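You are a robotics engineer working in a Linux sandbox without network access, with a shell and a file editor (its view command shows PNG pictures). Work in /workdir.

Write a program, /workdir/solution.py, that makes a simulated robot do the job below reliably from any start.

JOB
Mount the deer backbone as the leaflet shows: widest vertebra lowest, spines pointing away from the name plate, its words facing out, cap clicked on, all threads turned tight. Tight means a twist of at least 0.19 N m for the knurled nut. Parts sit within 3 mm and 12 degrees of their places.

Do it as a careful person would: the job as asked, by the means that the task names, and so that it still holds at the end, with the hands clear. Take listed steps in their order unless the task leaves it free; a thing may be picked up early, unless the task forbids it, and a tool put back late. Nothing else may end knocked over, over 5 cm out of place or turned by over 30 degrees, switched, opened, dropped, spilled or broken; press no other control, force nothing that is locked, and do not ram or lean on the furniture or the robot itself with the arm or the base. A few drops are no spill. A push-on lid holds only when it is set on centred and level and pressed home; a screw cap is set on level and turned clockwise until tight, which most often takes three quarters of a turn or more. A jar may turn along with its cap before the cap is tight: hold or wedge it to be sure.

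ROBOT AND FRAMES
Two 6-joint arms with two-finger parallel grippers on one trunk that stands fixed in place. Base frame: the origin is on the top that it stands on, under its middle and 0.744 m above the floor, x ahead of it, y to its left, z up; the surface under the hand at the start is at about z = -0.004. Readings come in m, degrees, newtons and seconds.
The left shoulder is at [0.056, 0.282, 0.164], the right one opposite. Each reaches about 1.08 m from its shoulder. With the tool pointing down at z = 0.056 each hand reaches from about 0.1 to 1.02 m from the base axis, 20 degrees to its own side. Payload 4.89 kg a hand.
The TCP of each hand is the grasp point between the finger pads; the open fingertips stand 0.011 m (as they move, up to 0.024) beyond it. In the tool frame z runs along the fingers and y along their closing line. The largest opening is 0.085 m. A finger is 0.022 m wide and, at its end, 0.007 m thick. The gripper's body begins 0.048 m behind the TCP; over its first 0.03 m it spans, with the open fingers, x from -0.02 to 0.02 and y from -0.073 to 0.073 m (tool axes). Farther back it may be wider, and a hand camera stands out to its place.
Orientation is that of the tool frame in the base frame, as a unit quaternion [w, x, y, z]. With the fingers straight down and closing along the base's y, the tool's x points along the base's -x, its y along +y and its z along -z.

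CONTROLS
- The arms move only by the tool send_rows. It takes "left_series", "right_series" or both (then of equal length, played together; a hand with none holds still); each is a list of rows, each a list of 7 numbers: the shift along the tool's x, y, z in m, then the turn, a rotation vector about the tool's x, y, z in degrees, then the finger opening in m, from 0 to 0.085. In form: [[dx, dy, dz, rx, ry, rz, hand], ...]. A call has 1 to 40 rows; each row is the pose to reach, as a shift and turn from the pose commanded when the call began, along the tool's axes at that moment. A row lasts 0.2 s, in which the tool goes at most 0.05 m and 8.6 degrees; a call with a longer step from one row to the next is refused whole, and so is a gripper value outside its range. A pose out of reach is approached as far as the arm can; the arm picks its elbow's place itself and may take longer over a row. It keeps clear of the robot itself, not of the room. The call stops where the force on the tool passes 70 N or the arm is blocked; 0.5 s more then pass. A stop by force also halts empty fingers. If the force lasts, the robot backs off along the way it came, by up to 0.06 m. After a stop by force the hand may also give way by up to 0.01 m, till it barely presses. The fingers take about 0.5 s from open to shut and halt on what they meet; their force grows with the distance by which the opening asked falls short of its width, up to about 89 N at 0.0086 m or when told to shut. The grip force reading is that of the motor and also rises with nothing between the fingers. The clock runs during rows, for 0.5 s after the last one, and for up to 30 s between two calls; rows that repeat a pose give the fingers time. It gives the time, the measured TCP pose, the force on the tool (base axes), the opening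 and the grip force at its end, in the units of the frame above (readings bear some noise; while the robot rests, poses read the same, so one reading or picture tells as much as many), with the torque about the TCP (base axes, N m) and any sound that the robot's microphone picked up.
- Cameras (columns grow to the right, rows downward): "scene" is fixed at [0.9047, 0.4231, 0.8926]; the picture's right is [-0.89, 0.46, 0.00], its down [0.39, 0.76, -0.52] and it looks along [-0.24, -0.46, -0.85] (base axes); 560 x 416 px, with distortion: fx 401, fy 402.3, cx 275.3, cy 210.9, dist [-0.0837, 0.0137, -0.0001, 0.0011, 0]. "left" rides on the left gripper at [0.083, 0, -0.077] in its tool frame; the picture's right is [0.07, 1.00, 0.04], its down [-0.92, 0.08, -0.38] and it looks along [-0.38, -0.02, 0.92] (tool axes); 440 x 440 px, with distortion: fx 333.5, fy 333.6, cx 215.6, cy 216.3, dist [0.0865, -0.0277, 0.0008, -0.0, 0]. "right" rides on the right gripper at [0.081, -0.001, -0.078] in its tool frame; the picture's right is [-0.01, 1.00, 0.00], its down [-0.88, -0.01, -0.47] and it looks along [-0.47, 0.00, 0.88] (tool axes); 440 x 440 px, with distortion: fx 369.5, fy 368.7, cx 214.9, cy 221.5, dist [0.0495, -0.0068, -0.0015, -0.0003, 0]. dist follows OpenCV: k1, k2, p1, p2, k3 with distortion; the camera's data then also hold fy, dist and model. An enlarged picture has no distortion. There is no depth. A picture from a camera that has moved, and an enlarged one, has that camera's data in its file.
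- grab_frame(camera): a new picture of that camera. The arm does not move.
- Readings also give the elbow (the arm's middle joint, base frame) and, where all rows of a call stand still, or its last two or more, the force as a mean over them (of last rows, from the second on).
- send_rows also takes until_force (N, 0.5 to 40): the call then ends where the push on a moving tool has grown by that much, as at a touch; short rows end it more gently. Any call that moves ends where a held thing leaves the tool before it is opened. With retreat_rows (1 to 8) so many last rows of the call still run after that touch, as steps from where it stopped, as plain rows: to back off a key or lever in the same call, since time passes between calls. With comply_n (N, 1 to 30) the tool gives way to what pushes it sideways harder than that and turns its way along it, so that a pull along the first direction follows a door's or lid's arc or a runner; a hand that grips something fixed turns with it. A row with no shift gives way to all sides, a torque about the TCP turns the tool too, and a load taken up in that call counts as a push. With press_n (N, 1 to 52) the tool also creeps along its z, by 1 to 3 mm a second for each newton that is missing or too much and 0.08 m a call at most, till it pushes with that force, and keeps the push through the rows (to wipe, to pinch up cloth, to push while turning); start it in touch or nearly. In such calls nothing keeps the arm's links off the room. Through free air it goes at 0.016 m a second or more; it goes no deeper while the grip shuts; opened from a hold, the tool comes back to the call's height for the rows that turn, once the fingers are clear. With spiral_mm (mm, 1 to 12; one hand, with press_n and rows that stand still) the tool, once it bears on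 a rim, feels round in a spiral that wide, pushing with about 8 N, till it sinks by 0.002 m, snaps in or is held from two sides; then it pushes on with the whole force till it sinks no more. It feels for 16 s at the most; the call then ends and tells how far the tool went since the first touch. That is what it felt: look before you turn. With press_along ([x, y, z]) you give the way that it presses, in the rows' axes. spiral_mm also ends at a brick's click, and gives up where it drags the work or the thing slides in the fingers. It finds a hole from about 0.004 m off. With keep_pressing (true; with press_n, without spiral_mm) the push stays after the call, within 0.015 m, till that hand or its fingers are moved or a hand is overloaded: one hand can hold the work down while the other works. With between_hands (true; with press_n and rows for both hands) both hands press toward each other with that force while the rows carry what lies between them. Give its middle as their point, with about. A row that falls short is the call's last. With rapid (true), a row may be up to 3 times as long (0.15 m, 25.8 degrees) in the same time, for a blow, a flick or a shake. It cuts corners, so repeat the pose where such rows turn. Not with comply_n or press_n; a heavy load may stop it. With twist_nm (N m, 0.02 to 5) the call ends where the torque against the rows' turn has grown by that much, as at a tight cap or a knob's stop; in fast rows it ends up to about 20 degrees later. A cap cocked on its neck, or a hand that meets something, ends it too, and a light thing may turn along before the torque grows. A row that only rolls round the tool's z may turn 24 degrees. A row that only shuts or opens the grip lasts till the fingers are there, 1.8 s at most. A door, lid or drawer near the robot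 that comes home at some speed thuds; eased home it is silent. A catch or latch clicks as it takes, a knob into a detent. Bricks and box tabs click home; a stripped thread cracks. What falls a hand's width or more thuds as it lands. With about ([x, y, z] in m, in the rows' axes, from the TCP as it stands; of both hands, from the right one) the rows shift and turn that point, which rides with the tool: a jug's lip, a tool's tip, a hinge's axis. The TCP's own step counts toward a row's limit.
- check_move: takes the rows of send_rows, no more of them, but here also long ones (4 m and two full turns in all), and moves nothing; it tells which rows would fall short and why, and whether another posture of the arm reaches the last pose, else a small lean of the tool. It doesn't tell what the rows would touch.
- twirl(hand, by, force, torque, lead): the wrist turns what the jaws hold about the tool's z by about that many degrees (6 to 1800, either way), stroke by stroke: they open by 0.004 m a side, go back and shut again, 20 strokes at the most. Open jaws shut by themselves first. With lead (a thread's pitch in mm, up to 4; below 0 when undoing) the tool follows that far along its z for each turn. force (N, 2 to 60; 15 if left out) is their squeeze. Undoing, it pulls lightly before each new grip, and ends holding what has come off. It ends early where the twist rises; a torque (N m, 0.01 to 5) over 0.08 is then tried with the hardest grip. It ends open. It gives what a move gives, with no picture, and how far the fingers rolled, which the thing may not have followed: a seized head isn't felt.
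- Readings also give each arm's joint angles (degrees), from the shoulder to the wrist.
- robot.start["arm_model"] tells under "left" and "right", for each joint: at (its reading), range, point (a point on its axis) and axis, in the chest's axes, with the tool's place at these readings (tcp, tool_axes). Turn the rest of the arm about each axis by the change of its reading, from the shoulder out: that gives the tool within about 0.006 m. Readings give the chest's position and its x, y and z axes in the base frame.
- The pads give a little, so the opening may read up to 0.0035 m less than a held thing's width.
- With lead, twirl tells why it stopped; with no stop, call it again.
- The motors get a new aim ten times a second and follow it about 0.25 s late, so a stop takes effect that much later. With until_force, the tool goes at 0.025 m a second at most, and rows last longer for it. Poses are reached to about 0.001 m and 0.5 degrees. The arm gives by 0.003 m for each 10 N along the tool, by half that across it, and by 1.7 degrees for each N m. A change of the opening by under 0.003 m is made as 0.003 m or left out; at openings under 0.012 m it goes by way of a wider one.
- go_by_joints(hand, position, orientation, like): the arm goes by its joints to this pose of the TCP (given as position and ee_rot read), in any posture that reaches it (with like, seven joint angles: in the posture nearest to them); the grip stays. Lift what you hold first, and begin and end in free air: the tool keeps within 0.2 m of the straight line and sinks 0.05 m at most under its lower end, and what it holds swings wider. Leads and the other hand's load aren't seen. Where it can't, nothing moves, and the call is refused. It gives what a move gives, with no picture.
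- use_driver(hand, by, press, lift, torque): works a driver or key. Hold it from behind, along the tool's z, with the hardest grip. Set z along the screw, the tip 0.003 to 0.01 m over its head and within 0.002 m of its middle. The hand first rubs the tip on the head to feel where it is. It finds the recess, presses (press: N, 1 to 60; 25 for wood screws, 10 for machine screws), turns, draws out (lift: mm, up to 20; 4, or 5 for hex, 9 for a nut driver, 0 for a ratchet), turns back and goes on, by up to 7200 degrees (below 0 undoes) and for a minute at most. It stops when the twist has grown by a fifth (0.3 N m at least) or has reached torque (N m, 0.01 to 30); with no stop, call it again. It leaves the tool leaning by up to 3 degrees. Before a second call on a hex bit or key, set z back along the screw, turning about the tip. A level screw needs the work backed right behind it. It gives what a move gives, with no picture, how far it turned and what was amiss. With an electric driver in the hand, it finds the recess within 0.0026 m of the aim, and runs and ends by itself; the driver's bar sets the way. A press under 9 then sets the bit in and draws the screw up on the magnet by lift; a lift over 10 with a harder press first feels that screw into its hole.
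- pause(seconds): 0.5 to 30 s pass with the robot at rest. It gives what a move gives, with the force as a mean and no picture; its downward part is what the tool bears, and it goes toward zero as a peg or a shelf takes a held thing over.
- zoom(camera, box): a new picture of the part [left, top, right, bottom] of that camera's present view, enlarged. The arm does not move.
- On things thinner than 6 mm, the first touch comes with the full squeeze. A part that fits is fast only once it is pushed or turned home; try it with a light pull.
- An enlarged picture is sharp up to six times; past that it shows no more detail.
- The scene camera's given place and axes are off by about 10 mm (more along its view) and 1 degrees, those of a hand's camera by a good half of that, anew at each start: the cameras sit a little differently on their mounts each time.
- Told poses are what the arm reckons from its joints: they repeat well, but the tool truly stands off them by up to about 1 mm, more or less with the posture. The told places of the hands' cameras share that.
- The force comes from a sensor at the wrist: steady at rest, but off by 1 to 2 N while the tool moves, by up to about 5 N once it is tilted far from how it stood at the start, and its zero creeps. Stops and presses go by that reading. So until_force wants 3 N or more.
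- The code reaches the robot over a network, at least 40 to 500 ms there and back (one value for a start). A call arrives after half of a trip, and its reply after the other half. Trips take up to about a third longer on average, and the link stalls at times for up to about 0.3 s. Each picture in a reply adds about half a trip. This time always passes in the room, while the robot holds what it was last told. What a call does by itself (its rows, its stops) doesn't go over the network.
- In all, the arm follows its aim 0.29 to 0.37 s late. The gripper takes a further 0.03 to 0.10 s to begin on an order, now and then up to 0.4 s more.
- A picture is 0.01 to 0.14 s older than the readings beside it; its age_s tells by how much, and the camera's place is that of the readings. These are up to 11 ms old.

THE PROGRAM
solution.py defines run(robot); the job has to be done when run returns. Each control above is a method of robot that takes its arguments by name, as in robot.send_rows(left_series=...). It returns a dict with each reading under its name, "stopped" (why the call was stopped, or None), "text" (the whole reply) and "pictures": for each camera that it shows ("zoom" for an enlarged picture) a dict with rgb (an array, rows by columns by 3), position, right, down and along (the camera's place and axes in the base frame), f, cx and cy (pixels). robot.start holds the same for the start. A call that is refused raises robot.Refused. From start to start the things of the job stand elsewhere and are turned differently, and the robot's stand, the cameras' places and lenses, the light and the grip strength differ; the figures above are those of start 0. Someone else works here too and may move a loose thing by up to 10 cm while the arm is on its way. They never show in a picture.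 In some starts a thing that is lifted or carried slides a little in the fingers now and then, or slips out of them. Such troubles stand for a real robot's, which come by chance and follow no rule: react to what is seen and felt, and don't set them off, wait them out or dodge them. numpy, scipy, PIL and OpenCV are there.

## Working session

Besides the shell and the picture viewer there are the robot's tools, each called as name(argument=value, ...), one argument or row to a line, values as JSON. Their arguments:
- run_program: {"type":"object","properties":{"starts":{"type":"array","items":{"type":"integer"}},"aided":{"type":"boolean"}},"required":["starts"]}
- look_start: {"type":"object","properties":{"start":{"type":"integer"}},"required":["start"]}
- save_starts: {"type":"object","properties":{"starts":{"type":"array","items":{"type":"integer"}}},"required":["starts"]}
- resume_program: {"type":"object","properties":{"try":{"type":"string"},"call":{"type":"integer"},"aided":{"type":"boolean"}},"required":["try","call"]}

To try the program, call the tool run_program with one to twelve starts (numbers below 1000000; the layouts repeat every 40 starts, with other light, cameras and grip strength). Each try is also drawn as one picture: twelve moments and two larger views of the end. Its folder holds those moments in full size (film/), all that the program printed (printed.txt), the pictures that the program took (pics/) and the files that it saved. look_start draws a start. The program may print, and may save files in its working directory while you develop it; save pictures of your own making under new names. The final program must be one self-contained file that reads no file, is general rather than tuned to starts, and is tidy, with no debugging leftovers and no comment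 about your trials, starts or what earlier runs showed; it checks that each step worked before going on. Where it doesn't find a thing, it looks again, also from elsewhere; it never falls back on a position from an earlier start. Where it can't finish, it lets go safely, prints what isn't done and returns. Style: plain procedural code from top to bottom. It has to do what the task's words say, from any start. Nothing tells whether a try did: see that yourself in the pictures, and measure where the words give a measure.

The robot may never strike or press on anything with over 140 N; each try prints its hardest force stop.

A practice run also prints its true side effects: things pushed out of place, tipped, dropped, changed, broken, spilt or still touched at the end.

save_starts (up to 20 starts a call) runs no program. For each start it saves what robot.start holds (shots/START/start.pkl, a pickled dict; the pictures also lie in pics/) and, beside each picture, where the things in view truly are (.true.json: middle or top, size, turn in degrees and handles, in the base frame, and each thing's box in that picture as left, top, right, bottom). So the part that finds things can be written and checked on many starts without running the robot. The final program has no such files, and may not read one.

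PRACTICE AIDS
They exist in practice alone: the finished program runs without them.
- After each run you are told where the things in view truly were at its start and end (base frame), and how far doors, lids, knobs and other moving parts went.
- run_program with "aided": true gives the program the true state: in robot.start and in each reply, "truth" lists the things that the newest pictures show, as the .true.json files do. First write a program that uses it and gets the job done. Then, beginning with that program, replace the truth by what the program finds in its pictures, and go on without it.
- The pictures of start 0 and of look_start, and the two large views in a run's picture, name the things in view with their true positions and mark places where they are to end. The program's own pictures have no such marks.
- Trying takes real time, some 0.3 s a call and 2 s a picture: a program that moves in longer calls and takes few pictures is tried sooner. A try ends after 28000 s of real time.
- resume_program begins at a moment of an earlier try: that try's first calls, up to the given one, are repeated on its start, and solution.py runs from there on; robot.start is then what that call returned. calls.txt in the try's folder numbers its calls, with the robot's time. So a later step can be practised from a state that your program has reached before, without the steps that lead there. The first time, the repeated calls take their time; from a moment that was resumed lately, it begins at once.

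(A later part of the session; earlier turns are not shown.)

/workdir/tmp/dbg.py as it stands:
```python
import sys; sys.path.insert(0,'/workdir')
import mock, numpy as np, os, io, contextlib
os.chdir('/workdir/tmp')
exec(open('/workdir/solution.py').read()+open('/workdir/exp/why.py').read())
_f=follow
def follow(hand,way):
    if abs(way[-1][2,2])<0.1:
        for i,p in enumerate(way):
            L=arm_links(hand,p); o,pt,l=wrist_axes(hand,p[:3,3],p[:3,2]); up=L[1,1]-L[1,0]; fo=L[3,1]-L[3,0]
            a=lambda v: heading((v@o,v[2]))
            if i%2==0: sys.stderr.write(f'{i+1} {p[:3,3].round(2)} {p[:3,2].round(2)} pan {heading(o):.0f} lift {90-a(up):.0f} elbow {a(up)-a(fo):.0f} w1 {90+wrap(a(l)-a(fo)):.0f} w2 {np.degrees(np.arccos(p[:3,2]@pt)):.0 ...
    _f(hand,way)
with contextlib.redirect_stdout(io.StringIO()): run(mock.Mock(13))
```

```bash
cd /workdir && cat src/f_find.py && cat exp/dbg.py
```

```text
# ---------------------------------------------------------------- finding things in pictures

def on_level(view, pixels, z):
    """Where the rays through these pixels meet the level z."""
    lens = camera(view)
    rays = np.insert((pixels - view['centre']) / view['f'], 2, 1, -1) @ lens[:3, :3].T
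    return lens[:3, 3] + rays * (z - lens[2, 3]) / np.minimum(rays[..., 2:], -0.05)


def matches(thing, guesses, view, reach, grain):
    """Each guess moved along the table to where its edges match the view best, with its score; the best first."""
    found = []
    for guess in guesses:
        edge = outline(thing, guess, view, count=130)
        pixels, score = best_shift(vivid(view) if thing['kind'] == 'cap' else view, edge, reach, grain)
        point = centre(thing, guess)
        move = on_level(view, project(view, point) + pixels, point[2]) - point
        found.append((score * np.sqrt(edge['in_view']), shift(*move) @ guess))
    return sorted(found, key=lambda entry: -entry[0])


def patch(view, mask):
    """The view reduced to the outline of the mask's largest patch."""
    mask = cv2.morphologyEx((mask & view['open']).astype(np.uint8), cv2.MORPH_CLOSE, np.ones((3, 3)))
    mask = cv2.morphologyEx(ndimage.binary_fill_holes(mask).astype(np.uint8), cv2.MORPH_OPEN, np.ones((7, 7)))
    labels, _ = ndimage.label(mask)
    mask = labels == 1 + np.bincount(labels.ravel(), minlength=2)[1:].argmax()
    return dict(view, tones=np.dstack([np.float32(60) * mask] * 3), mask=mask, cache={})


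def green_patch(view):
    red, green, blue = cv2.GaussianBlur(view['rgb'].astype(np.float32), (0, 0), 0.8).transpose(2, 0, 1)
    return patch(view, (green > red) & (green > 0.54 * (red + blue)) & (green < 170))


def white_patch(view):
    pale = view['rgb'].min(2)
    return patch(view, pale > 0.7 * np.percentile(pale, 98))


def find_board(views):
    """The board's pose, from the green in the views; None if it isn't there."""
    views = [green_patch(view) for view in views]
    points = np.vstack([on_level(view, np.argwhere(view['mask'])[::5, ::-1], state['board_z']) for view in views])
    if len(points) < 500:
        return None
    (x, y), (width, depth), yaw = cv2.minAreaRect(points[:, :2].astype(np.float32))
    pose = upright([x, y, state['board_z']], yaw if width > depth else yaw + 90)
    for reach, scale_doubt in ((0.08, 0), (0.02, 0.02), (0, 0.01)):
        pose, support = fit(things['board'], pose, views, (0.05, 0.05, 0, 0, 0, 3), reach, scale_doubt=scale_doubt)
    state['scale'] = np.clip(state['scale'], 0.94, 1.06)
    return pose if support.max() > 0.4 else None


def find_leaflet(views, near=None):
    """The leaflet's pose, from the white in the views; None if it isn't there. It faces the board from the robot's side."""
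    leaflet, board, views = things['leaflet'], things['board']['pose'], [white_patch(view) for view in views]
    if near is None:
        near = board @ turn(EZ, 180 * (board[0, 1] > 0)) @ shift(y=size(things['board'])[1] / 2 + 0.06)
    near = upright([*near[:2, 3], state['board_z'] - BOARD_THICKNESS], heading(near[:3, 0]))
    guesses = [near @ shift(x, y) @ turn(EZ, yaw)
               for x in np.arange(-0.2, 0.21, 0.04) for y in (-0.04, 0, 0.04) for yaw in range(-16, 17, 4)]
    found = [fit(leaflet, pose, views, (0.03, 0.03, 0, 0, 0, 5), 0.03)
             for view in views for _, pose in matches(leaflet, guesses, view, 0.03, 7 * MM)[:3]]
    pose, support = max(found, key=lambda entry: entry[1].sum())
    return pose if support.max() > 0.5 else None


def unexplained(view, but):
    """The mask of what the view shows besides the robot and the known things, but for those named."""
    mask, back = view['open'].astype(np.uint8), inverse(camera(view))
    for *point, radius in np.vstack([obstacles(*things)] + [link_cloud(hand, tool(hand)) for hand in HANDS]):
        if carry(back, point)[2] > radius:
            pixel, reach = project(view, point).astype(int), int(radius * pixels_per_metre(view, point))
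            cv2.circle(mask, pixel, reach, 0, cv2.FILLED)
    for thing in placed(*but):
        for solid in shape_of(thing)['solids']:
            corners = project(view, carry(thing['pose'], solid * scale_of(thing)))
            cv2.fillConvexPoly(mask, cv2.convexHull(np.clip(corners, -9999, 9999).astype(np.int32)), 0)
    return ndimage.minimum_filter(mask, 9, mode='constant') > 0


def spots(view, mask):
    """Pixels at which the view shows something small on or near the board, the most striking first."""
    blur = 6 * MM * pixels_per_metre(view, on_level(view, view['centre'], state['board_z']))
    dx, dy = gradients(vivid(view)['tones'], 1.0)
    weights = mask / np.sqrt((dx * dx + dy * dy).sum(2) + 25)
    xx, xy, yy = (cv2.GaussianBlur((a * b).sum(2) * weights, (0, 0), blur) for a, b in ((dx, dx), (dx, dy), (dy, dy)))
    corners = (xx + yy) / 2 - np.hypot((xx - yy) / 2, xy)
    peaks = mask & (corners == ndimage.maximum_filter(corners, int(4 * blur))) & (corners > 2.5 * np.median(corners[mask]))
    pixels = np.argwhere(peaks)[:, ::-1]
    beyond = np.maximum(beyond_board(on_level(view, pixels, state['board_z'])) + 0.01, 0)
    order = np.argsort(-corners[peaks] / (1 + beyond / 0.03))
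    return pixels[order][beyond[order] < 0.14]


# The ways in which each kind may rest: turned about its x and then about its y by so many degrees.
RESTS = {'stand': [(0, 0)], 'holder': [(0, 0)], 'disc': [(0, 0), (20, 0)], 'cap': [(90, 0), (70, 0), (110, 0), (0, 0)],
         'nut': [(0, 0), (18, 0), (36, 0), (54, 0), (72, 0), (90, 0), (180, 0)], 'plate': [(0, 0), (90, 0), (-90, 0)],
         'bone': [(0, 0), (90, 0), (-90, 40), (-90, -40)]}
ROUND = ('disc', 'nut', 'cap')
SEEN = 0.5
RECOGNISED = {'stand': 0.35, 'bone': 0.45, 'disc': 0.6, 'nut': 0.5, 'cap': 0.5, 'plate': 0.5, 'holder': 0.62}


def resting_poses(thing, view, pixel):
    """Every way in which the thing may rest where the view shows this pixel."""
    kind, poses = thing['kind'], []
    step = {'stand': 4, 'holder': 6, 'plate': 6, 'bone': 10, 'cap': 15}.get(kind, 30)
    for about_x, about_y in RESTS[kind]:
        rest = turn(EY, about_y) @ turn(EX, about_x) @ shift(*-middle(thing))
        rise = -cloud_of(thing, rest)[:, 2].min()
        point = on_level(view, pixel, state['board_z'] + min(rise, 0.03))
        point[2] = ground(point) + rise + 0.005 * (kind == 'disc')
        poses += [upright(point, yaw) @ rest for yaw in range(0, 360 if about_x % 180 or kind not in ROUND else 1, step)]
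    return poses


def neighbours(thing, point):
    """The things that may hide this one at this point, with their poses."""
    return [(other, other['pose']) for other in placed('leaflet')
            if other is not thing and np.linalg.norm((centre(other) - point)[:2]) < 0.06 + max(size(other)[:2]) / 2]


def legibility(view, pose):
    """How well the plate's face at this pose shows its two lines of words, from -1 to 1."""
    if unit(camera(view)[:3, 3] - pose[:3, 3]) @ pose[:3, 1] > -0.2:
        return -1.0
    x, z = np.meshgrid(np.arange(-24, 24, 0.25), np.arange(11.5, 27, 0.25))
    pixels = project(view, carry(pose, np.dstack([x, np.full_like(x, -1.5), z]) * MM * state['scale']))
    face = cv2.remap(view['rgb'], pixels.astype(np.float32), None, cv2.INTER_LINEAR, borderMode=cv2.BORDER_REPLICATE)
    words = (np.abs(x) < 11.4) & (z > 21) | (np.abs(x) < 18) & (np.abs(z - 14.4) < 2.2)
    bands = [(ndimage.gaussian_filter(image, (3, 8)) - ndimage.gaussian_filter(image, 14)).ravel()
             for image in (-np.log(face.sum(2) + 20.0), 1.0 * words)]
    return unit(bands[0]) @ unit(bands[1])


def read_plate(plate, view, pose, support):
    """Which way round the plate is, by its words, and how well it is seen. If it lies and shows none, it is face down."""
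    twins = [pose] + [turned_over(plate, pose, axis) for axis in (EX, EY, EZ)]
    clearness, readable = max(((legibility(view, twin), twin) for twin in twins), key=lambda entry: entry[0])
    if clearness < 0.3 and abs(pose[2, 1]) > 0.9:
        return max(twins, key=lambda twin: twin[2, 1]), 0.85 * support
    return readable, (support + 2 * clearness) / 3


def is_black(view, point):
    column, row = np.clip(project(view, point), 6, np.subtract(view['open'].shape[::-1], 7)).astype(int)
    colour = np.percentile(view['rgb'][row - 6:row + 7, column - 6:column + 7], 30, axis=(0, 1))
    return colour.max() < 130 and np.ptp(colour) < 0.4 * colour.max() + 4


def settle(thing, guess, views, reach=0.0):
    """Fit a thing that rests on the table. It is taken to be level unless a lean fits clearly better."""
    kind, others = thing['kind'], neighbours(thing, centre(thing, guess))
    if kind == 'plate' and lean(guess[:3, 2]) < 45:
        others.append((things['holder'], guess))
    if kind == 'stand':
        others += riders(guess)
    rise, tip = (0.001, 0) if kind in ('stand', 'holder') else (0.002, 2) if kind == 'plate' else (0.005, 9)
    pose, support = fit(thing, guess, views, (0.01, 0.01, rise, tip, tip, 8), reach, others)
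    up, point = max(np.vstack([pose[:3, :3].T, -pose[:3, :3].T]), key=lambda axis: axis[2]), centre(thing, pose)
    if tip and lean(up) < 14:
        level = shift(*point) @ turn(unit(cross(up, EZ)), lean(up)) @ shift(*-point) @ pose
        level, level_support = fit(thing, level, views, (0.003, 0.003, rise, 0, 0, 8), 0.0, others)
        if lean(up) < 3 or level_support.mean() > support.mean() - 0.03:
            pose, support = level, level_support
    faint_boss = kind == 'nut' and is_upside_down(thing, pose)
    return pose, support + 0.1 * faint_boss


def either_way_up(part, views):
    """Fit a part as it is thought to lie, or turned over if the last view, a slanting one, shows that clearly better."""
    fits = [settle(part, part['pose'], views, 0.004)]
    if part['kind'] in ('bone', 'nut'):
        fits.append(settle(part, turned_over(part, fits[0][0]), views, 0.004))
    return fits[-1] if fits[-1][1][-1] > fits[0][1][-1] + 0.02 else fits[0]


def is_upside_down(thing, pose):
    return pose[2, 1] > 0.9 if thing['kind'] == 'plate' else lean(pose[:3, 2]) > 130


def is_askew(pose):
    return 5 < lean(pose[:3, 2]) % 90 < 85


def best_fit(thing, guesses, view, reach, tries):
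    """Fit the thing from the likeliest of the guesses: how well it is seen, and its pose."""
    found, ranked = [], [guess for _, guess in matches(thing, guesses, view, reach, 2.2 * shape_of(thing)['grain'])]
    level = [number for number, guess in enumerate(ranked) if not is_askew(guess)]
    for number in {*range(tries), *level[:1]}:
        pose, support = settle(thing, ranked[number], [view], 0.003)
        support -= 0.03 * is_askew(pose)
        if thing['kind'] == 'plate':
            pose, support = read_plate(thing, view, pose, support)
        if thing['kind'] == 'cap' and not is_black(view, centre(thing, pose)):
            support /= 2
        in_view = outline(thing, pose, view, others=neighbours(thing, centre(thing, pose)))['in_view']
        found.append((support[0] * min(1, 1.5 * in_view), pose))
    return max(found, key=lambda entry: entry[0])


def recognise(kinds, view, pixel):
    """What the view may show near this pixel. For each guess: how well it is seen, its kind and rank, its pose."""
    found = []
    for kind in kinds:
        model = {'kind': kind, 'rank': 3}
        reach = min(0.04, max(size(model)) / 2 + 0.009)
        score, pose = best_fit(model, resting_poses(model, view, pixel), view, reach, 8 if kind in ('plate', 'cap') else 3)
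        found.append((score, model, pose))
        if kind == 'bone' and score > 0.2:
            top = pose @ shift(z=size(model)[2])
            leans = [np.eye(4)] + [turn(axis, 9) for axis in ring(1, 0, 8)]
            for rank in range(6):
                bone = {'kind': kind, 'rank': rank}
                score, pose = best_fit(bone, [top @ tipped @ shift(z=-size(bone)[2]) for tipped in leans], view, 0.004, 2)
                found.append((score, bone, pose))
    return found




# ---------------------------------------------------------------- development log
import pickle, time, traceback
np.set_printoptions(precision=2, suppress=True, linewidth=200)
DBG = {'views': [], 'lines': [], 't': 0.0, 'truth': None, 'depth': 0, 'stack': [], 'calls': 0, 'fits': []}


def say(*a):
    DBG['lines'].append(f"{DBG['t']:7.1f} c{DBG['calls']:<4d}" + '  ' * DBG['depth'] + ' '.join(map(str, a)))
    with open('log.txt', 'a') as f:
        f.write(DBG['lines'][-1] + '\n')


def brief(x):
    if isinstance(x, np.ndarray) and x.shape == (4, 4):
        return f'<{x[0,3]*1000:.1f} {x[1,3]*1000:.1f} {x[2,3]*1000:.1f} y{heading(x[:3,0]):.1f} l{lean(x[:3,2]):.1f}>'
    if isinstance(x, dict):
        if 'rgb' in x: return f"view{x.get('n')}"
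        if 'kind' in x: return x.get('name') or f"{x['kind']}{x['rank']}"
        return '{' + ' '.join(f'{k}={brief(v)}' for k, v in x.items() if k != 'poses') + '}'
    if isinstance(x, (list, tuple)): return '[' + ' '.join(brief(v) for v in x[:4]) + (' ..]' if len(x) > 4 else ']')
    if isinstance(x, (float, np.floating)): return f'{x:.4f}'
    if isinstance(x, np.ndarray): return str(x.round(4).tolist()) if x.size < 20 else f'array{x.shape}'
    return str(x)


def lean_things():
    return {n: {**{k: v for k, v in t.items() if k != 'grasps'}, 'failed': list(t.get('failed', []))} for n, t in things.items()}


_call = call
def call(name, **a):
    DBG['calls'] += 1
    r = _call(name, **a)
    if r.get('truth') and r.get('pictures'): DBG['truth'] = r['truth']
    DBG['t'] = r.get('t', DBG['t'])
    if name == 'send_rows':
        h = 'left' if 'left_series' in a else 'right'
        say('.', h[0], len(a[h + '_series']), {k: v for k, v in a.items() if 'series' not in k} or '', brief(tool(h)), f"g{state['gap'][h]*1000:.1f}/{opening(h)*1000:.1f}",
            'G', r[h + '_grip_force'], 'F', r[h + '_wrist_force'], 'Q', r[h + '_ft_torque'][2], r.get('heard') or '', (r['stopped'] or '')[:70],
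            {k: v for k, v in r.items() if not k.startswith(('left_', 'right_', 'chest', 'stopped')) and 'joints allow' not in k and k not in ('t', 'text', 'pictures', 'truth', 'heard')} or '')
    return r


_take = take
def take(*a, **k):
    v = _take(*a, **k)
    v['n'] = len(DBG['views'])
    keep = {key: v[key] for key in ('hand', 'f', 'told', 'centre', 'tool', 'gap', 'n')}
    keep.update(png=cv2.imencode('.png', v['rgb'])[1], tag='/'.join(DBG['stack'][-2:]), truth=DBG['truth'], t=DBG['t'], scale=state['scale'],
                correction=dict(state['correction']), board_z=state['board_z'], stand_z=dict(state['stand_z']),
                things=lean_things())
    DBG['views'].append(keep)
    return v


_fit = fit
def fit(thing, guess, views, doubt, reach=0.0, others=(), *a, **k):
    r = _fit(thing, guess, views, doubt, reach, others, *a, **k)
    if not {'recognise', 'find_leaflet'} & set(DBG['stack']):
        say('fit', brief(thing), [v['n'] for v in views], brief(guess), '->', brief(r[0]), r[1].round(2))
        DBG['fits'].append(dict(thing={'kind': thing['kind'], 'rank': thing['rank']}, guess=guess, pose=r[0], support=r[1], views=[v['n'] for v in views], by=DBG['stack'][-1],
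                                doubt=doubt, reach=reach, others=[({'kind': t['kind'], 'rank': t['rank']}, p) for t, p in others]))
    return r


_search = search
def search(*names):
    if DBG.get(names, 0) >= 2: raise Trouble('given up')
    try:
        return _search(*names)
    except Trouble as e:
        DBG[names] = DBG.get(names, 0) + ('not found' in str(e))
        raise


_go = go
def go(hand, goal, *a):
    DBG['go'] = (hand, goal, *a)
    return _go(hand, goal, *a)


def traced(name):
    inner = globals()[name]
    def outer(*a, **k):
        say(name, *map(brief, a)); DBG['depth'] += 1; DBG['stack'].append(name); cpu = time.process_time()
        try:
            r = inner(*a, **k)
            say('=', name, brief(r), f'cpu {time.process_time() - cpu:.1f}')
            return r
        except Trouble as e:
            say('TROUBLE', e)
            if not hasattr(e, 'kept') and any(w in str(e) for w in ('free way', 'no hand', 'cannot get', 'no room')):
                e.kept = True
                pickle.dump((DBG.get('go'), {k: v for k, v in state.items() if k not in ('robot', 'lens')}, lean_things()), open(f"noway{DBG['calls']}.pkl", 'wb'))
            raise
        finally:
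            DBG['depth'] -= 1; DBG['stack'].pop()
    globals()[name] = outer


for _n in '''overview find_board find_leaflet search scan recognise calibrate survey refit_board make_plan moving_plan measure_leaflet move_leaflet leaflet_refuge look_closely
    measure_hold pick_up set_down set_aside measure_stand measure_nut line_up insert check_seat try_mounting hover_over_rod bear_down tighten_nut click_cap press_on press_plate
    thread is_seated finish stand_back'''.split():
    if _n in globals(): traced(_n)

_run = run
def run(robot):
    open('log.txt', 'w').close()
    try:
        _run(robot)
    except Exception:
        print('\n'.join(l for l in traceback.format_exc().split('\n') if l.strip(' ~^') and 'outer' not in l and 'inner' not in l)[-700:])
    finally:
        fixed = {k: state[k] for k in ('shoulder', 'mount')}
        fixed['lens'] = {h: {k: (np.zeros_like(x) if k == 'rgb' else x) for k, x in p.items() if k in ('rgb', 'f', 'cx', 'cy', 'dist')} for h, p in state['lens'].items()}
        pickle.dump(dict({k: DBG[k] for k in ('views', 'fits')}, fixed=fixed, things=lean_things()), open('log.pkl', 'wb'))
        print('t', DBG['t'], 'calls', DBG['calls'], 'views', len(DBG['views']), 'cpu', round(time.process_time()))
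```

```bash
cd /workdir && cat src/a_base.py | sed -n 1,110p; cat sim.py | head -60; cat all.sh mx.sh lg.sh
```

```text
import functools
import itertools

import cv2
import numpy as np
from numpy.lib.stride_tricks import sliding_window_view
from scipy import ndimage
from scipy.spatial import ConvexHull
from scipy.spatial.distance import cdist
from scipy.spatial.transform import Rotation

HANDS = ('left', 'right')
OTHER = {'left': 'right', 'right': 'left'}
SIDE = {'left': 1.0, 'right': -1.0}
EX, EY, EZ = np.eye(3)
MM = 0.001

# What the program has learnt so far: the robot's readings and calibration, and the things by name.
state = {}
things = {}


class Trouble(Exception):
    """A step did not work out."""


# ---------------------------------------------------------------- geometry

def frame(rotation=np.eye(3), position=(0, 0, 0)):
    pose = np.eye(4)
    pose[:3, :3], pose[:3, 3] = rotation, position
    return pose


def shift(x=0.0, y=0.0, z=0.0):
    return frame(position=(x, y, z))


def turn(axis, degrees):
    return frame(cv2.Rodrigues(np.asarray(axis, float) * np.radians(degrees))[0])


def inverse(pose):
    return frame(pose[:3, :3].T, -pose[:3, :3].T @ pose[:3, 3])


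def carry(pose, points):
    return np.asarray(points) @ pose[:3, :3].T + pose[:3, 3]


def unit(vector):
    return vector / np.maximum(np.linalg.norm(vector, axis=-1, keepdims=True), 1e-12)


def cross(a, b):
    return np.array([a[1] * b[2] - a[2] * b[1], a[2] * b[0] - a[0] * b[2], a[0] * b[1] - a[1] * b[0]])


def wrap(degrees):
    return (degrees + 180) % 360 - 180


def heading(vector):
    return np.degrees(np.arctan2(vector[1], vector[0]))


def lean(axis):
    """Degrees between a direction and straight up."""
    return np.degrees(np.arccos(np.clip(axis[2], -1, 1)))


def turn_vector(pose):
    return Rotation.from_matrix(pose[:3, :3]).as_rotvec(degrees=True)


def apart(a, b):
    """Distance in m and angle in degrees between two poses."""
    return np.linalg.norm(a[:3, 3] - b[:3, 3]), np.linalg.norm(turn_vector(inverse(a) @ b))


def upright(position, yaw=0.0):
    return shift(*position) @ turn(EZ, yaw)


def hand_down(position, azimuth, tilt=0.0):
    """Fingers down, camera on the side of the azimuth. A positive tilt swings the camera up over the fingers."""
    return upright(position, azimuth) @ turn(EX, 180) @ turn(EY, tilt)


def line(a, b, step):
    a, b = np.array(a, float), np.array(b, float)
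    return np.linspace(a, b, max(2, int(np.ceil(np.linalg.norm(b - a) / step)) + 1))


def balls(points, radius):
    """A cloud: points, each with a radius."""
    return np.c_[points, np.full(len(points), radius)]


def cloud_distance(a, b):
    return (cdist(a[:, :3], b[:, :3]) - a[:, 3:] - b[:, 3]).min()


"""Offline stand-in: renders the nominal shapes, with crude grasping. Catches logic errors only."""
import sys,glob,time,pickle,os,types
import numpy as np, cv2
import mock
from scipy.spatial import ConvexHull
def load_src(extra=()):
    m=types.ModuleType('sol')
    for f in sorted(glob.glob('/workdir/src/*.py'))+list(extra): exec(compile(open(f).read(),f,'exec'),m.__dict__)
    return m
W=load_src()
shift,turn,upright,carry,inverse,EX,EY,EZ,MM=W.shift,W.turn,W.upright,W.carry,W.inverse,W.EX,W.EY,W.EZ,W.MM
KIND={'slate':'stand','loin ':'bone','cork ':'disc','name ':'plate','knurl':'nut','acorn':'cap'}
COL=dict(stand=(70,72,85),bone=(215,205,175),disc=(160,110,70),nut=(170,140,50),cap=(35,35,38),plate=(150,110,40),holder=(120,80,50),pedestal=(90,70,50),leaflet=(250,250,245),board=(60,95,80))
HULLS={}
def hulls(t):
    key=(t['kind'],t['rank'] if t['kind']=='bone' else None)
    if key not in HULLS:
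        s,m=W.KINDS[t['kind']][0](*([t['rank']] if t['kind']=='bone' else []))
        HULLS[key]=([ConvexHull(x*MM) for x in s],m)
    return HULLS[key]
class Sim(mock.Mock):
    def __init__(self,s,seed=0,events=()):
        super().__init__(s); self.rng=rng=np.random.default_rng(s+100*seed); T=self.truth; self.events=list(events)
        st=[t for t in T if 'slate' in t['name']][0]; W.state.update(scale=st['size'][2]/0.2513,board_z=st['foot_top_z'][0]); z=W.state['board_z']
        self.w=w=[]
        for t in T:
            k=KIND.get(t['name'][:5])
            if not k: continue
            th=dict(kind=k,name=k,rank=int(round((126.3-1000*t['size'][0]/W.state['scale'])/14.6)),on=False); c=np.array(t['centre'])
            if k=='stand': th['pose']=upright([c[0],c[1],z],t['yaw'])
            elif k=='cap': th['pose']=upright(c,t['yaw'])@turn(EX,-90)@shift(*-W.middle(th))
            else: th['pose']=upright(c,t['yaw'])@shift(*-W.middle(th))
            w.append(th)
            if k=='disc': w.append(dict(kind='pedestal',pose=th['pose'].copy()))
            if k=='plate': w.append(dict(kind='holder',pose=upright([c[0],c[1],z],t['yaw'])))
        b=[t for t in T if 'board' in t['name']]; l=[t for t in T if 'leaflet' in t['name']]
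        if l: L=upright([*l[0]['centre'][:2],z-0.009],l[0]['yaw'])@shift(y=-0.0965)
        if b: B=upright([*b[0]['centre'][:2],z],b[0]['yaw'])
        if not b and not l:
            P=np.array([t['pose'][:2,3] for t in w],np.float32); (x,y),(a,c),yaw=cv2.minAreaRect(P); yaw=(yaw if a>c else yaw+90)%180; B=upright([x,y,z],yaw)
        if not l: L=B@shift(-0.02,0.205,-0.009)
        elif not b: B=L@shift(0.03,-0.2,0.009)
        if s==0: L=upright([0.224,-0.165,z-0.009],105)@shift(y=-0.0965)
        if os.path.exists(f'/workdir/tmp/bl{s}.pkl'):
            B,L=pickle.load(open(f'/workdir/tmp/bl{s}.pkl','rb')); B[2,3]=z; L[2,3]=z-0.009
        w+=[dict(kind='board',pose=B),dict(kind='leaflet',pose=L)]
        self.by={t['kind']:t for t in w}; self.home=L.copy()
        self.err={h:shift(*rng.normal(0,0.004,3))@turn(rng.normal(0,0.45,3),1) for h in self.T}
        self.held={h:None for h in self.T}; self.stack=30.5*MM*W.state['scale']; self.turned=0; self.clicked=False; self.heard=None; self.F={h:0 for h in self.T}; self.Q={h:0 for h in self.T}
        self.log=[]
    def reply(self,stopped=None):
        r=super().reply(); r['stopped']=stopped
        for h in self.T: r[h+'_wrist_force']=[0,0,self.F[h]]; r[h+'_ft_torque']=[0,0,self.Q[h]]
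        if self.heard: r['heard']=self.heard; self.heard=None
        return r
    def send_rows(self,left_series=None,right_series=None,**kw):
        h='left' if left_series else 'right'; rows=left_series or right_series; g0=self.gap[h]; T0=self.T[h].copy(); stopped=None; k=W.state['scale']
        super().send_rows(left_series,right_series); g=self.gap[h]; T=self.T[h]; stand=self.by['stand']['pose']
        if 'until_force' in kw: self.t+=max(0,np.linalg.norm(T[:3,3]-T0[:3,3])/0.025-0.2*len(rows))
        self.log.append((h,[T0@shift(*r[:3])@turn(r[3:6],1) for r in rows],g,self.held[h] and self.held[h][0]))
#!/bin/bash
# all.sh starts... : oracle mock on two cores
cd /workdir; export OMP_NUM_THREADS=1
printf '%s\n' "$@" | xargs -P2 -I{} sh -c 'OR=${OR-1} python sim.py {} > tmp/out{}.txt 2>&1'
for s in "$@"; do grep -v '^t ' tmp/out$s.txt | grep -v 'Not mounted: \[\]' | uniq -c | cut -c1-170; done
#!/bin/bash
for s in "$@"; do [ -f tmp/out$s.txt ] && { t=$(grep -v "SIM\|is mounted\|Not done\|^t \|START\|MIX" tmp/out$s.txt | uniq -c | sed 's/Trouble: //; s/  */ /g' | tr '\n' '|' | cut -c1-230); grep -q START tmp/out$s.txt || t="$t UNFINISHED"; [ -n "$t" ] && echo $s $(grep MIX tmp/out$s.txt) $(grep -o " on [0-9]*" tmp/out$s.txt) "$t"; }; done
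#!/bin/bash
# lg.sh RUN_START from_call to_call [grep -v pattern]
d=runs/${1%_*}_start${1#*_}; [ -d $d ] || d=$1
awk -v a=$2 -v b=$3 '{c=substr($2,2)+0} c>=a&&c<=b' $d/log.txt | grep -v "  recognise \| fit stand \[[0-9]*, [0-9]*, \|${4:-zzzz}" | sed "s/{.stops so far.*//; s/stopped in row \([0-9]*\) ([a-z]* hand): the force on the tool ch.*/STOP \1/; s/{pose=[^}]*}/{g}/; s/ cpu [0-9.]*$//; s/  */ /g; s/'until_force': /u/" | cut -c1-190
```

```bash
cd /workdir && cat src/c_arm.py
```

```text
# ---------------------------------------------------------------- the arms' shape

UPPER_ARM, FOREARM, WRIST_LINK, WRIST_OFFSET, TOOL_LENGTH = 0.425, 0.392, 0.1, 0.134, 0.242
LINK_RADII = np.array([0.062, 0.056, 0.056, 0.046, 0.046, 0.046, 0.043])
ROLL_LIMIT = 171.0
WIDE_OPEN = 0.085
PALM = 0.048  # behind the TCP
GIVE = 0.5 * MM  # per newton
WAITING_PLACES = list(itertools.product((0, 25, -20, 50, -45, 75), (0.5, 0.22)))  # swing and height


def fingertip(gap):
    """How far the fingertips stand beyond the TCP at this opening."""
    return np.sqrt(0.057 ** 2 - (gap / 2 - 0.006) ** 2) - 0.033


def wrist_axes(hand, position, pointing):
    """The arm's outward direction, its pitch axis and the direction of its last link."""
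    reach = position - TOOL_LENGTH * pointing - state['shoulder'][hand]
    swing = np.arctan2(reach[1], reach[0]) + SIDE[hand] * np.arcsin(min(1, WRIST_OFFSET / np.hypot(*reach[:2])))
    outward = np.array([np.cos(swing), np.sin(swing), 0])
    pitch = np.array([-outward[1], outward[0], 0])
    return outward, pitch, unit(cross(pointing, pitch))


def wrist_roll(hand, pose):
    link = wrist_axes(hand, pose[:3, 3], pose[:3, 2])[2]
    return np.degrees(np.arctan2(link @ pose[:3, 1], -link @ pose[:3, 0]))


def rolled_pose(hand, position, pointing, roll):
    link = wrist_axes(hand, position, pointing)[2]
    return frame(np.column_stack([-link, cross(link, pointing), pointing]), position) @ turn(EZ, roll)


def arm_links(hand, pose, strict=True):
    """The ends of the arm's links at this tool pose; None where the posture is out of reach or awkward."""
    position, pointing = pose[:3, 3], pose[:3, 2]
    outward, pitch, link = wrist_axes(hand, position, pointing)
    base, inward = state['shoulder'][hand], -SIDE[hand] * pitch
    wrist = position - TOOL_LENGTH * pointing
    knuckle = wrist - WRIST_LINK * link
    out, up = (knuckle - base) @ outward, knuckle[2] - base[2]
    span = np.hypot(out, up)
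    rise = np.arctan2(up, out) + np.arccos(min(1, (UPPER_ARM ** 2 + span ** 2 - FOREARM ** 2) / (2 * UPPER_ARM * span)))
    elbow = base + UPPER_ARM * (np.cos(rise) * outward + np.sin(rise) * EZ)
    forearm_end = knuckle - WRIST_OFFSET * inward
    fore = forearm_end - elbow
    bend = wrap(heading((link @ outward, link[2])) - heading((fore @ outward, fore[2])))
    if strict and (not 0.17 < span < 0.8 or abs(pointing @ pitch) > 0.93 or not -125 < bend < 165
                   or (wrist - base) @ outward < 0.2 or abs(wrist_roll(hand, pose)) > ROLL_LIMIT):
        return None
    return np.array([[base, base + 0.14 * inward], [base + 0.138 * inward, elbow + 0.138 * inward],
                     [elbow, elbow + 0.14 * inward], [elbow, forearm_end], [forearm_end, knuckle],
                     [knuckle - 0.02 * link, wrist], [wrist - 0.02 * pointing, position - 0.125 * pointing]])


def hand_boxes(gap):
    """The gripper as boxes in the tool frame: low corner and high corner."""
    tip, half = fingertip(gap), gap / 2
    finger = np.array([[[-0.011, half, tip - 0.02], [0.011, half + 0.0075, tip]],
                       [[-0.011, half, tip - 0.04], [0.011, half + 0.015, tip - 0.018]],
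                       [[-0.02, half, tip - 0.07], [0.02, half + 0.034, tip - 0.035]],
                       [[-0.02, half, -0.085], [0.02, max(0.066, half + 0.032), tip - 0.055]]])
    mirrored = finger.copy()
    mirrored[:, :, 1] = -finger[:, ::-1, 1]
    body = [[[-0.02, -0.04, -0.09], [0.02, 0.04, -PALM]], [[-0.062, -0.03, -0.135], [0.04, 0.03, -0.078]],
            [[0.04, -0.02, -0.125], [0.112, 0.02, -0.066]]]
    return np.concatenate([finger, mirrored, body])


def box_corners(boxes):
    return np.array([[box[i, 0], box[j, 1], box[k, 2]] for box in boxes for i in (0, 1) for j in (0, 1) for k in (0, 1)])


def box_distance(points, boxes):
    outside = np.maximum(np.maximum(boxes[:, None, 0] - points, points - boxes[:, None, 1]), 0)
    return np.sqrt((outside ** 2).sum(-1))


def link_distance(points, links):
    start, along = links[:, None, 0], links[:, None, 1] - links[:, None, 0]
    share = np.clip(((points - start) * along).sum(-1) / (along ** 2).sum(-1), 0, 1)
    return np.sqrt(((points - start - share[..., None] * along) ** 2).sum(-1))


def link_cloud(hand, pose):
    return np.vstack([balls(line(a, b, 0.02), radius) for (a, b), radius in zip(arm_links(hand, pose, False), LINK_RADII)])


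def arm_cloud(hand, pose):
    return np.vstack([link_cloud(hand, pose), balls(carry(pose, box_corners(hand_boxes(WIDE_OPEN))), 0.012)])


def obstacles(*but):
    """A cloud of the things, but for those named, and of the robot's mast and the feet of its arms."""
    fixed = [balls(line([0, 0, 0], [0, 0, 0.06], 0.03), 0.056), balls(line([-0.005, 0, 0.1], [-0.165, 0, 0.8], 0.02), 0.025)]
    for shoulder in state['shoulder'].values():
        foot = shoulder * [1, 1, 0]
        fixed += [balls(line(foot, shoulder, 0.03), 0.075), balls(foot + rectangle(0.13, 0.13, 0), 0.022)]
    return np.vstack(fixed + [cloud_of(thing, thing['pose']) for thing in placed(*but)])


def clearance(hand, pose, gap, cloud, load=None):
    """Free room round the fingers at this pose. The bulkier parts of the robot count as nearer than they are.

    The upper arm counts only where it all but touches a thing, since the leaflet may stand right before a shoulder.
    """
    links = arm_links(hand, pose)
    if links is None:
        return -1.0
    points, radii = cloud[:, :3], cloud[:, 3]
    high = points[:, 2] + radii > min(0.08, links[2:, :, 2].min() - 0.09)
    rooms = link_distance(points[high], links) - LINK_RADII[:, None] - radii[high] - 0.008
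    graze = rooms[:2, (radii[high] == 0) | (points[high, 2] > 0.3)].min(initial=1)
    boxes = hand_boxes(gap)
    margins = np.array([0, 0, 0.002, 0.004] * 2 + [0.004] * 3)
    corners = carry(pose, box_corners(boxes[margins > 0]))
    room = min(rooms[2:].min(initial=1), graze if graze < 0 else 1,
               (link_distance(corners, links[:4]) - LINK_RADII[:4, None]).min() - 0.01,
               corners[:, 2].min() - state['board_z'] - 0.005,
               (links[3:, :, 2] - LINK_RADII[3:, None]).min() - state['board_z'] - 0.02)
    if load is not None:
        boxes, margins = np.concatenate([boxes, [load]]), np.r_[margins, 0]
    local = carry(inverse(pose), points)
    near = (np.abs(local - [0.025, 0, -0.04]) - radii[:, None]).max(1) < 0.13
    return min(room, (box_distance(local[near], boxes) - margins[:, None] - radii[near]).min(initial=1))


# ---------------------------------------------------------------- moving

def call(name, **arguments):
    try:
        reply = getattr(state['robot'], name)(**arguments)
    except state['robot'].Refused as refusal:
        raise Trouble(f'the robot refused a call: {refusal}')
    state['read'].update({key: value for key, value in reply.items() if key.startswith(HANDS)})
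    state['heard'] += str(reply.get('heard') or '')
    return reply


def tool(hand):
    w, x, y, z = state['read'][hand + '_ee_rot']
    return frame(Rotation.from_quat([x, y, z, w]).as_matrix(), state['read'][hand + '_position'])


def opening(hand):
    return state['read'][hand + '_finger_gap']


def force(hand):
    return np.array(state['read'][hand + '_wrist_force'])


def between(hand, a, b, step=0.045, angle=7.5):
    """Poses from a to b: straight in position, and with the wrist never rolled past its limit."""
    rolls = wrist_roll(hand, a), wrist_roll(hand, b)
    count = int(np.ceil(max(apart(a, b)[0] / step, apart(a, b)[1] / angle, 1)))
    for _ in range(6):
        poses = [rolled_pose(hand, a[:3, 3] * (1 - s) + b[:3, 3] * s, unit(a[:3, 2] * (1 - s) + b[:3, 2] * s),
                             rolls[0] * (1 - s) + rolls[1] * s) for s in np.arange(count + 1) / count]
        cosine = min((np.sum(p[:3, :3] * q[:3, :3]) - 1) / 2 for p, q in zip(poses, poses[1:]))
        sharpest = np.degrees(np.arccos(np.clip(cosine, -1, 1)))
        if sharpest < angle + 0.8:
            return poses[1:]
        count = min(int(np.ceil(count * sharpest / angle)), 120)
    return None


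def play(hand, poses, **options):
    """Send the tool through these poses, one row each. Ends at the first stop."""
    while True:
        back = inverse(state['aim'][hand])
        rows = []
        for pose in poses[:40]:
            rotation = turn_vector(back @ pose)
            if rows and np.linalg.norm(rotation) > 165:
                break
            rows.append([*map(float, (back @ pose)[:3, 3]), *map(float, rotation), float(state['gap'][hand])])
        reply = call('send_rows', **{hand + '_series': rows}, **options)
        goal, poses = poses[len(rows) - 1], poses[len(rows):]
        miss, (distance, angle) = inverse(goal) @ tool(hand), apart(goal, tool(hand))
        state['aim'][hand] = tool(hand)
        if reply['stopped']:
            return reply
        if distance > 0.008 + GIVE * np.linalg.norm(force(hand)) or angle > 5:
            raise Trouble('the arm fell short of its goal')
        state['aim'][hand] = goal @ shift(*miss[:3, 3] / 2) @ turn(turn_vector(miss), 0.5)
        if not poses:
            return reply


def slide(hand, goal, step=0.045, **options):
    """Move straight to the goal, without a search for a free way."""
    poses = between(hand, state['aim'][hand], goal, step)
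    if poses is None:
        raise Trouble('the wrist cannot follow a straight move')
    return play(hand, poses, **options)


def pinpoint(hand, goal, tolerance=0.8 * MM):
    """Move straight to the goal and make up for what the arm falls short of it."""
    slide(hand, goal, 0.008)
    for _ in range(5):
        miss = goal[:3, 3] - tool(hand)[:3, 3]
        if not tolerance < np.linalg.norm(miss[:2]) < 4 * MM:
            break
        slide(hand, shift(*0.7 * miss[:2]) @ state['aim'][hand])


def exits(hand, pose, height, thorough):
    """Ways out of a pose, each a list of stations. One of them rises to the given height."""
    roll, foot = wrist_roll(hand, pose), state['shoulder'][hand][:2]

    def raised(z, reach=0.78, pointing=pose[:3, 2], start=pose):
        outward = start[:2, 3] - foot
        place = foot + unit(outward) * min(reach, np.linalg.norm(outward))
        return rolled_pose(hand, np.r_[place, max(z, start[2, 3])], pointing, roll)

    top, back = state['board_z'] + 0.33, pose @ shift(z=-0.08)
    drawn_in = raised(top + 0.08, 0.4, -EZ)
    ways = [[], [raised(height, 1)], [raised(top)], [raised(top + 0.08, 0.72)], [raised(top, pointing=-EZ)], [drawn_in],
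            [raised(top), drawn_in], [back, raised(top, start=back)], [back, raised(top, pointing=-EZ, start=back)]]
    for offset in ring(0.1, 0.06, 6) if thorough else ():
        sidestep = raised(0, pointing=-EZ, start=shift(*offset) @ pose)
        ways += [[sidestep], [sidestep, raised(top, pointing=-EZ, start=sidestep)]]
    return ways


def swept(hand, a, b):
    """Stations from a to b that lead the wrist round the shoulder instead of across it."""
    ends = [(carry(pose, -TOOL_LENGTH * EZ) - state['shoulder'][hand]) * [1, 1, 0] for pose in (a, b)]
    swing = heading(ends[1]) - heading(ends[0])
    if abs(swing) < 35:
        return [a, b]
    pointing = unit(a[:3, 2] + b[:3, 2])
    wrist = carry(turn(EZ, swing / 2), unit(ends[0])) * np.linalg.norm(ends, axis=1).mean() + state['shoulder'][hand]
    position = np.r_[(wrist + TOOL_LENGTH * pointing)[:2], (a[2, 3] + b[2, 3]) / 2]
    midway = rolled_pose(hand, position, pointing, (wrist_roll(hand, a) + wrist_roll(hand, b)) / 2)
    return swept(hand, a, midway) + swept(hand, midway, b)[1:]


def free_ways(hand, goal, cloud, thorough=False):
    """Ways to the goal that keep clear of the cloud, the shortest first. Each is a list of poses."""
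    start, load = state['aim'][hand], state['load'][hand]
    gap = max(state['gap'][hand], min(WIDE_OPEN, opening(hand)))
    ends = [clearance(hand, pose, gap, cloud, load) for pose in (start, goal)]

    def free(stations):
        for a, b in itertools.pairwise(stations):
            for pose in between(hand, a, b, 0.02, 8) or [None]:
                if pose is None or clearance(hand, pose, gap, cloud, load) < min(0.02, *(
                        room - 0.002 + (0.1 if room > -1 else 10) * np.linalg.norm(pose[:2, 3] - end[:2, 3])
                        for room, end in zip(ends, (start, goal)))):
                    return False
        return True

    outs, ins = ([[end] + way for way in exits(hand, end, height, thorough) if free([end] + way)]
                 for end, height in ((start, goal[2, 3]), (goal, start[2, 3])))
    for out, way_in in sorted(itertools.product(outs, ins), key=lambda pair: sum(
            effort(hand, b, a) + 0.1 for a, b in itertools.pairwise(pair[0] + pair[1][::-1]))):
        crossing = swept(hand, out[-1], way_in[-1])
        if free(crossing):
            legs = [between(hand, a, b) for a, b in itertools.pairwise(out + crossing[1:-1] + way_in[::-1])]
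            if all(legs):
                yield [pose for leg in legs for pose in leg]


def effort(hand, goal, start=None):
    """About how many rows it takes to get to the goal."""
    start = state['aim'][hand] if start is None else start
    distance, angle = apart(start, goal)
    return max(distance / 0.045, angle / 7.5, abs(wrist_roll(hand, goal) - wrist_roll(hand, start)) / 7.5)


def follow(hand, way):
    reply = play(hand, way + way[-1:])
    if reply['stopped']:
        raise Trouble(reply['stopped'])


def waiting_pose(hand, swing, height, roll=0.0):
    """The arm drawn in, swung out to its own side by so many degrees, with the hand this high over the shoulder."""
    offset = carry(turn(EZ, SIDE[hand] * swing), [0.3, -SIDE[hand] * WRIST_OFFSET, height])
    return rolled_pose(hand, state['shoulder'][hand] + offset, -EZ, roll)


def waiting_places(hand, poses, cloud, least=0.03, roll=0.0):
    """Where this arm can wait, clear of the cloud, while the other takes these poses: the room left, and the pose."""
    coming = np.vstack([arm_cloud(OTHER[hand], pose) for pose in poses])
    for swing, height in WAITING_PLACES:
        place = waiting_pose(hand, swing, height, roll)
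        room = cloud_distance(arm_cloud(hand, place), coming)
        if room > least and (own_room := clearance(hand, place, WIDE_OPEN, cloud)) > -4 * MM:
            yield min(room, 0.09 if own_room > 0 else least), place


def withdraw(hand, places):
    """Take the arm, past the other, to the first of these places that it can reach. Tells whether there was one."""
    for place in places:
        if effort(hand, place) < 0.5:
            return True
        for way in free_ways(hand, place, np.vstack([obstacles(), arm_cloud(OTHER[hand], tool(OTHER[hand]))])):
            follow(hand, way)
            return True
    return False


def make_way(hand, poses, cloud):
    """Take this arm to a waiting place that leaves the other room for these poses. Tells whether there was one."""
    roll = np.clip(wrist_roll(hand, tool(hand)), -100, 100)
    places = list(waiting_places(hand, poses, cloud, roll=roll)) or list(waiting_places(hand, poses, cloud))
    return withdraw(hand, [place for _, place in sorted(places, key=lambda entry: 0.001 * effort(hand, entry[1]) - entry[0])])


def stand_back():
    """Take both arms up and away from everything, the lower one first."""
    for hand in sorted(HANDS, key=lambda hand: tool(hand)[2, 3]) * 2:
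        cloud = np.vstack([arm_cloud(OTHER[hand], tool(OTHER[hand]))] + [cloud_of(thing, thing['pose']) for thing in placed()])
        places = [waiting_pose(hand, swing, height) for swing, height in WAITING_PLACES]
        rooms = [min(0.05, cloud_distance(arm_cloud(hand, place), cloud)) for place in places]
        withdraw(hand, [places[number] for number in np.argsort(np.negative(rooms), kind='stable') if rooms[number] > 0.015])
    state['clear'] = all(tool(hand)[2, 3] > state['board_z'] + 0.35 for hand in HANDS)


def go(hand, goal, onward, cloud, may_withdraw=True):
    """Move to the goal, with the other arm clear of the way, the onward poses and the cloud. Tells whether it could."""
    other = OTHER[hand]
    _, place = max(waiting_places(other, [goal, *onward], cloud), key=lambda entry: entry[0], default=(0, None))
    if place is None:
        return False
    for way in itertools.islice(free_ways(hand, goal, obstacles()), 4):
        if make_way(other, [tool(hand), *way[::-2], *onward], cloud):
            follow(hand, way)
            return True
    way = next(free_ways(hand, goal, np.vstack([obstacles(), arm_cloud(other, place)]), True), None)
    if way and withdraw(other, [place]):
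        follow(hand, way)
        return True
    return may_withdraw and make_way(hand, [tool(other), place], obstacles()) and go(hand, goal, onward, cloud, False)


def travel(hand, goals, room=0.001):
    """Go to the first of the goals that is free and can be reached. Tells whether there was one."""
    cloud = obstacles()
    free = (goal for goal in goals if clearance(hand, goal, state['gap'][hand], cloud, state['load'][hand]) > room)
    return any(go(hand, goal, [shift(z=-0.06) @ goal], cloud) for goal in itertools.islice(free, 5))


def travel_to(hand, goal):
    if not travel(hand, [goal]):
        raise Trouble('there is no free way for the arm')


def set_gap(hand, gap):
    state['gap'][hand] = float(np.clip(gap, 0, WIDE_OPEN))
    return play(hand, [state['aim'][hand]])


def roll_by(hand, degrees, **options):
    """Roll the tool about its own axis."""
    count, before = max(1, int(np.ceil(abs(degrees) / 24))), wrist_roll(hand, tool(hand))
    rows = [[0, 0, 0, 0, 0, float(degrees * min(k + 1, count) / count), state['gap'][hand]] for k in range(count + 2)]
    reply = call('send_rows', **{hand + '_series': rows}, **options)
    state['aim'][hand] = state['aim'][hand] @ turn(EZ, wrist_roll(hand, tool(hand)) - before if reply['stopped'] else degrees)
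    return reply
```

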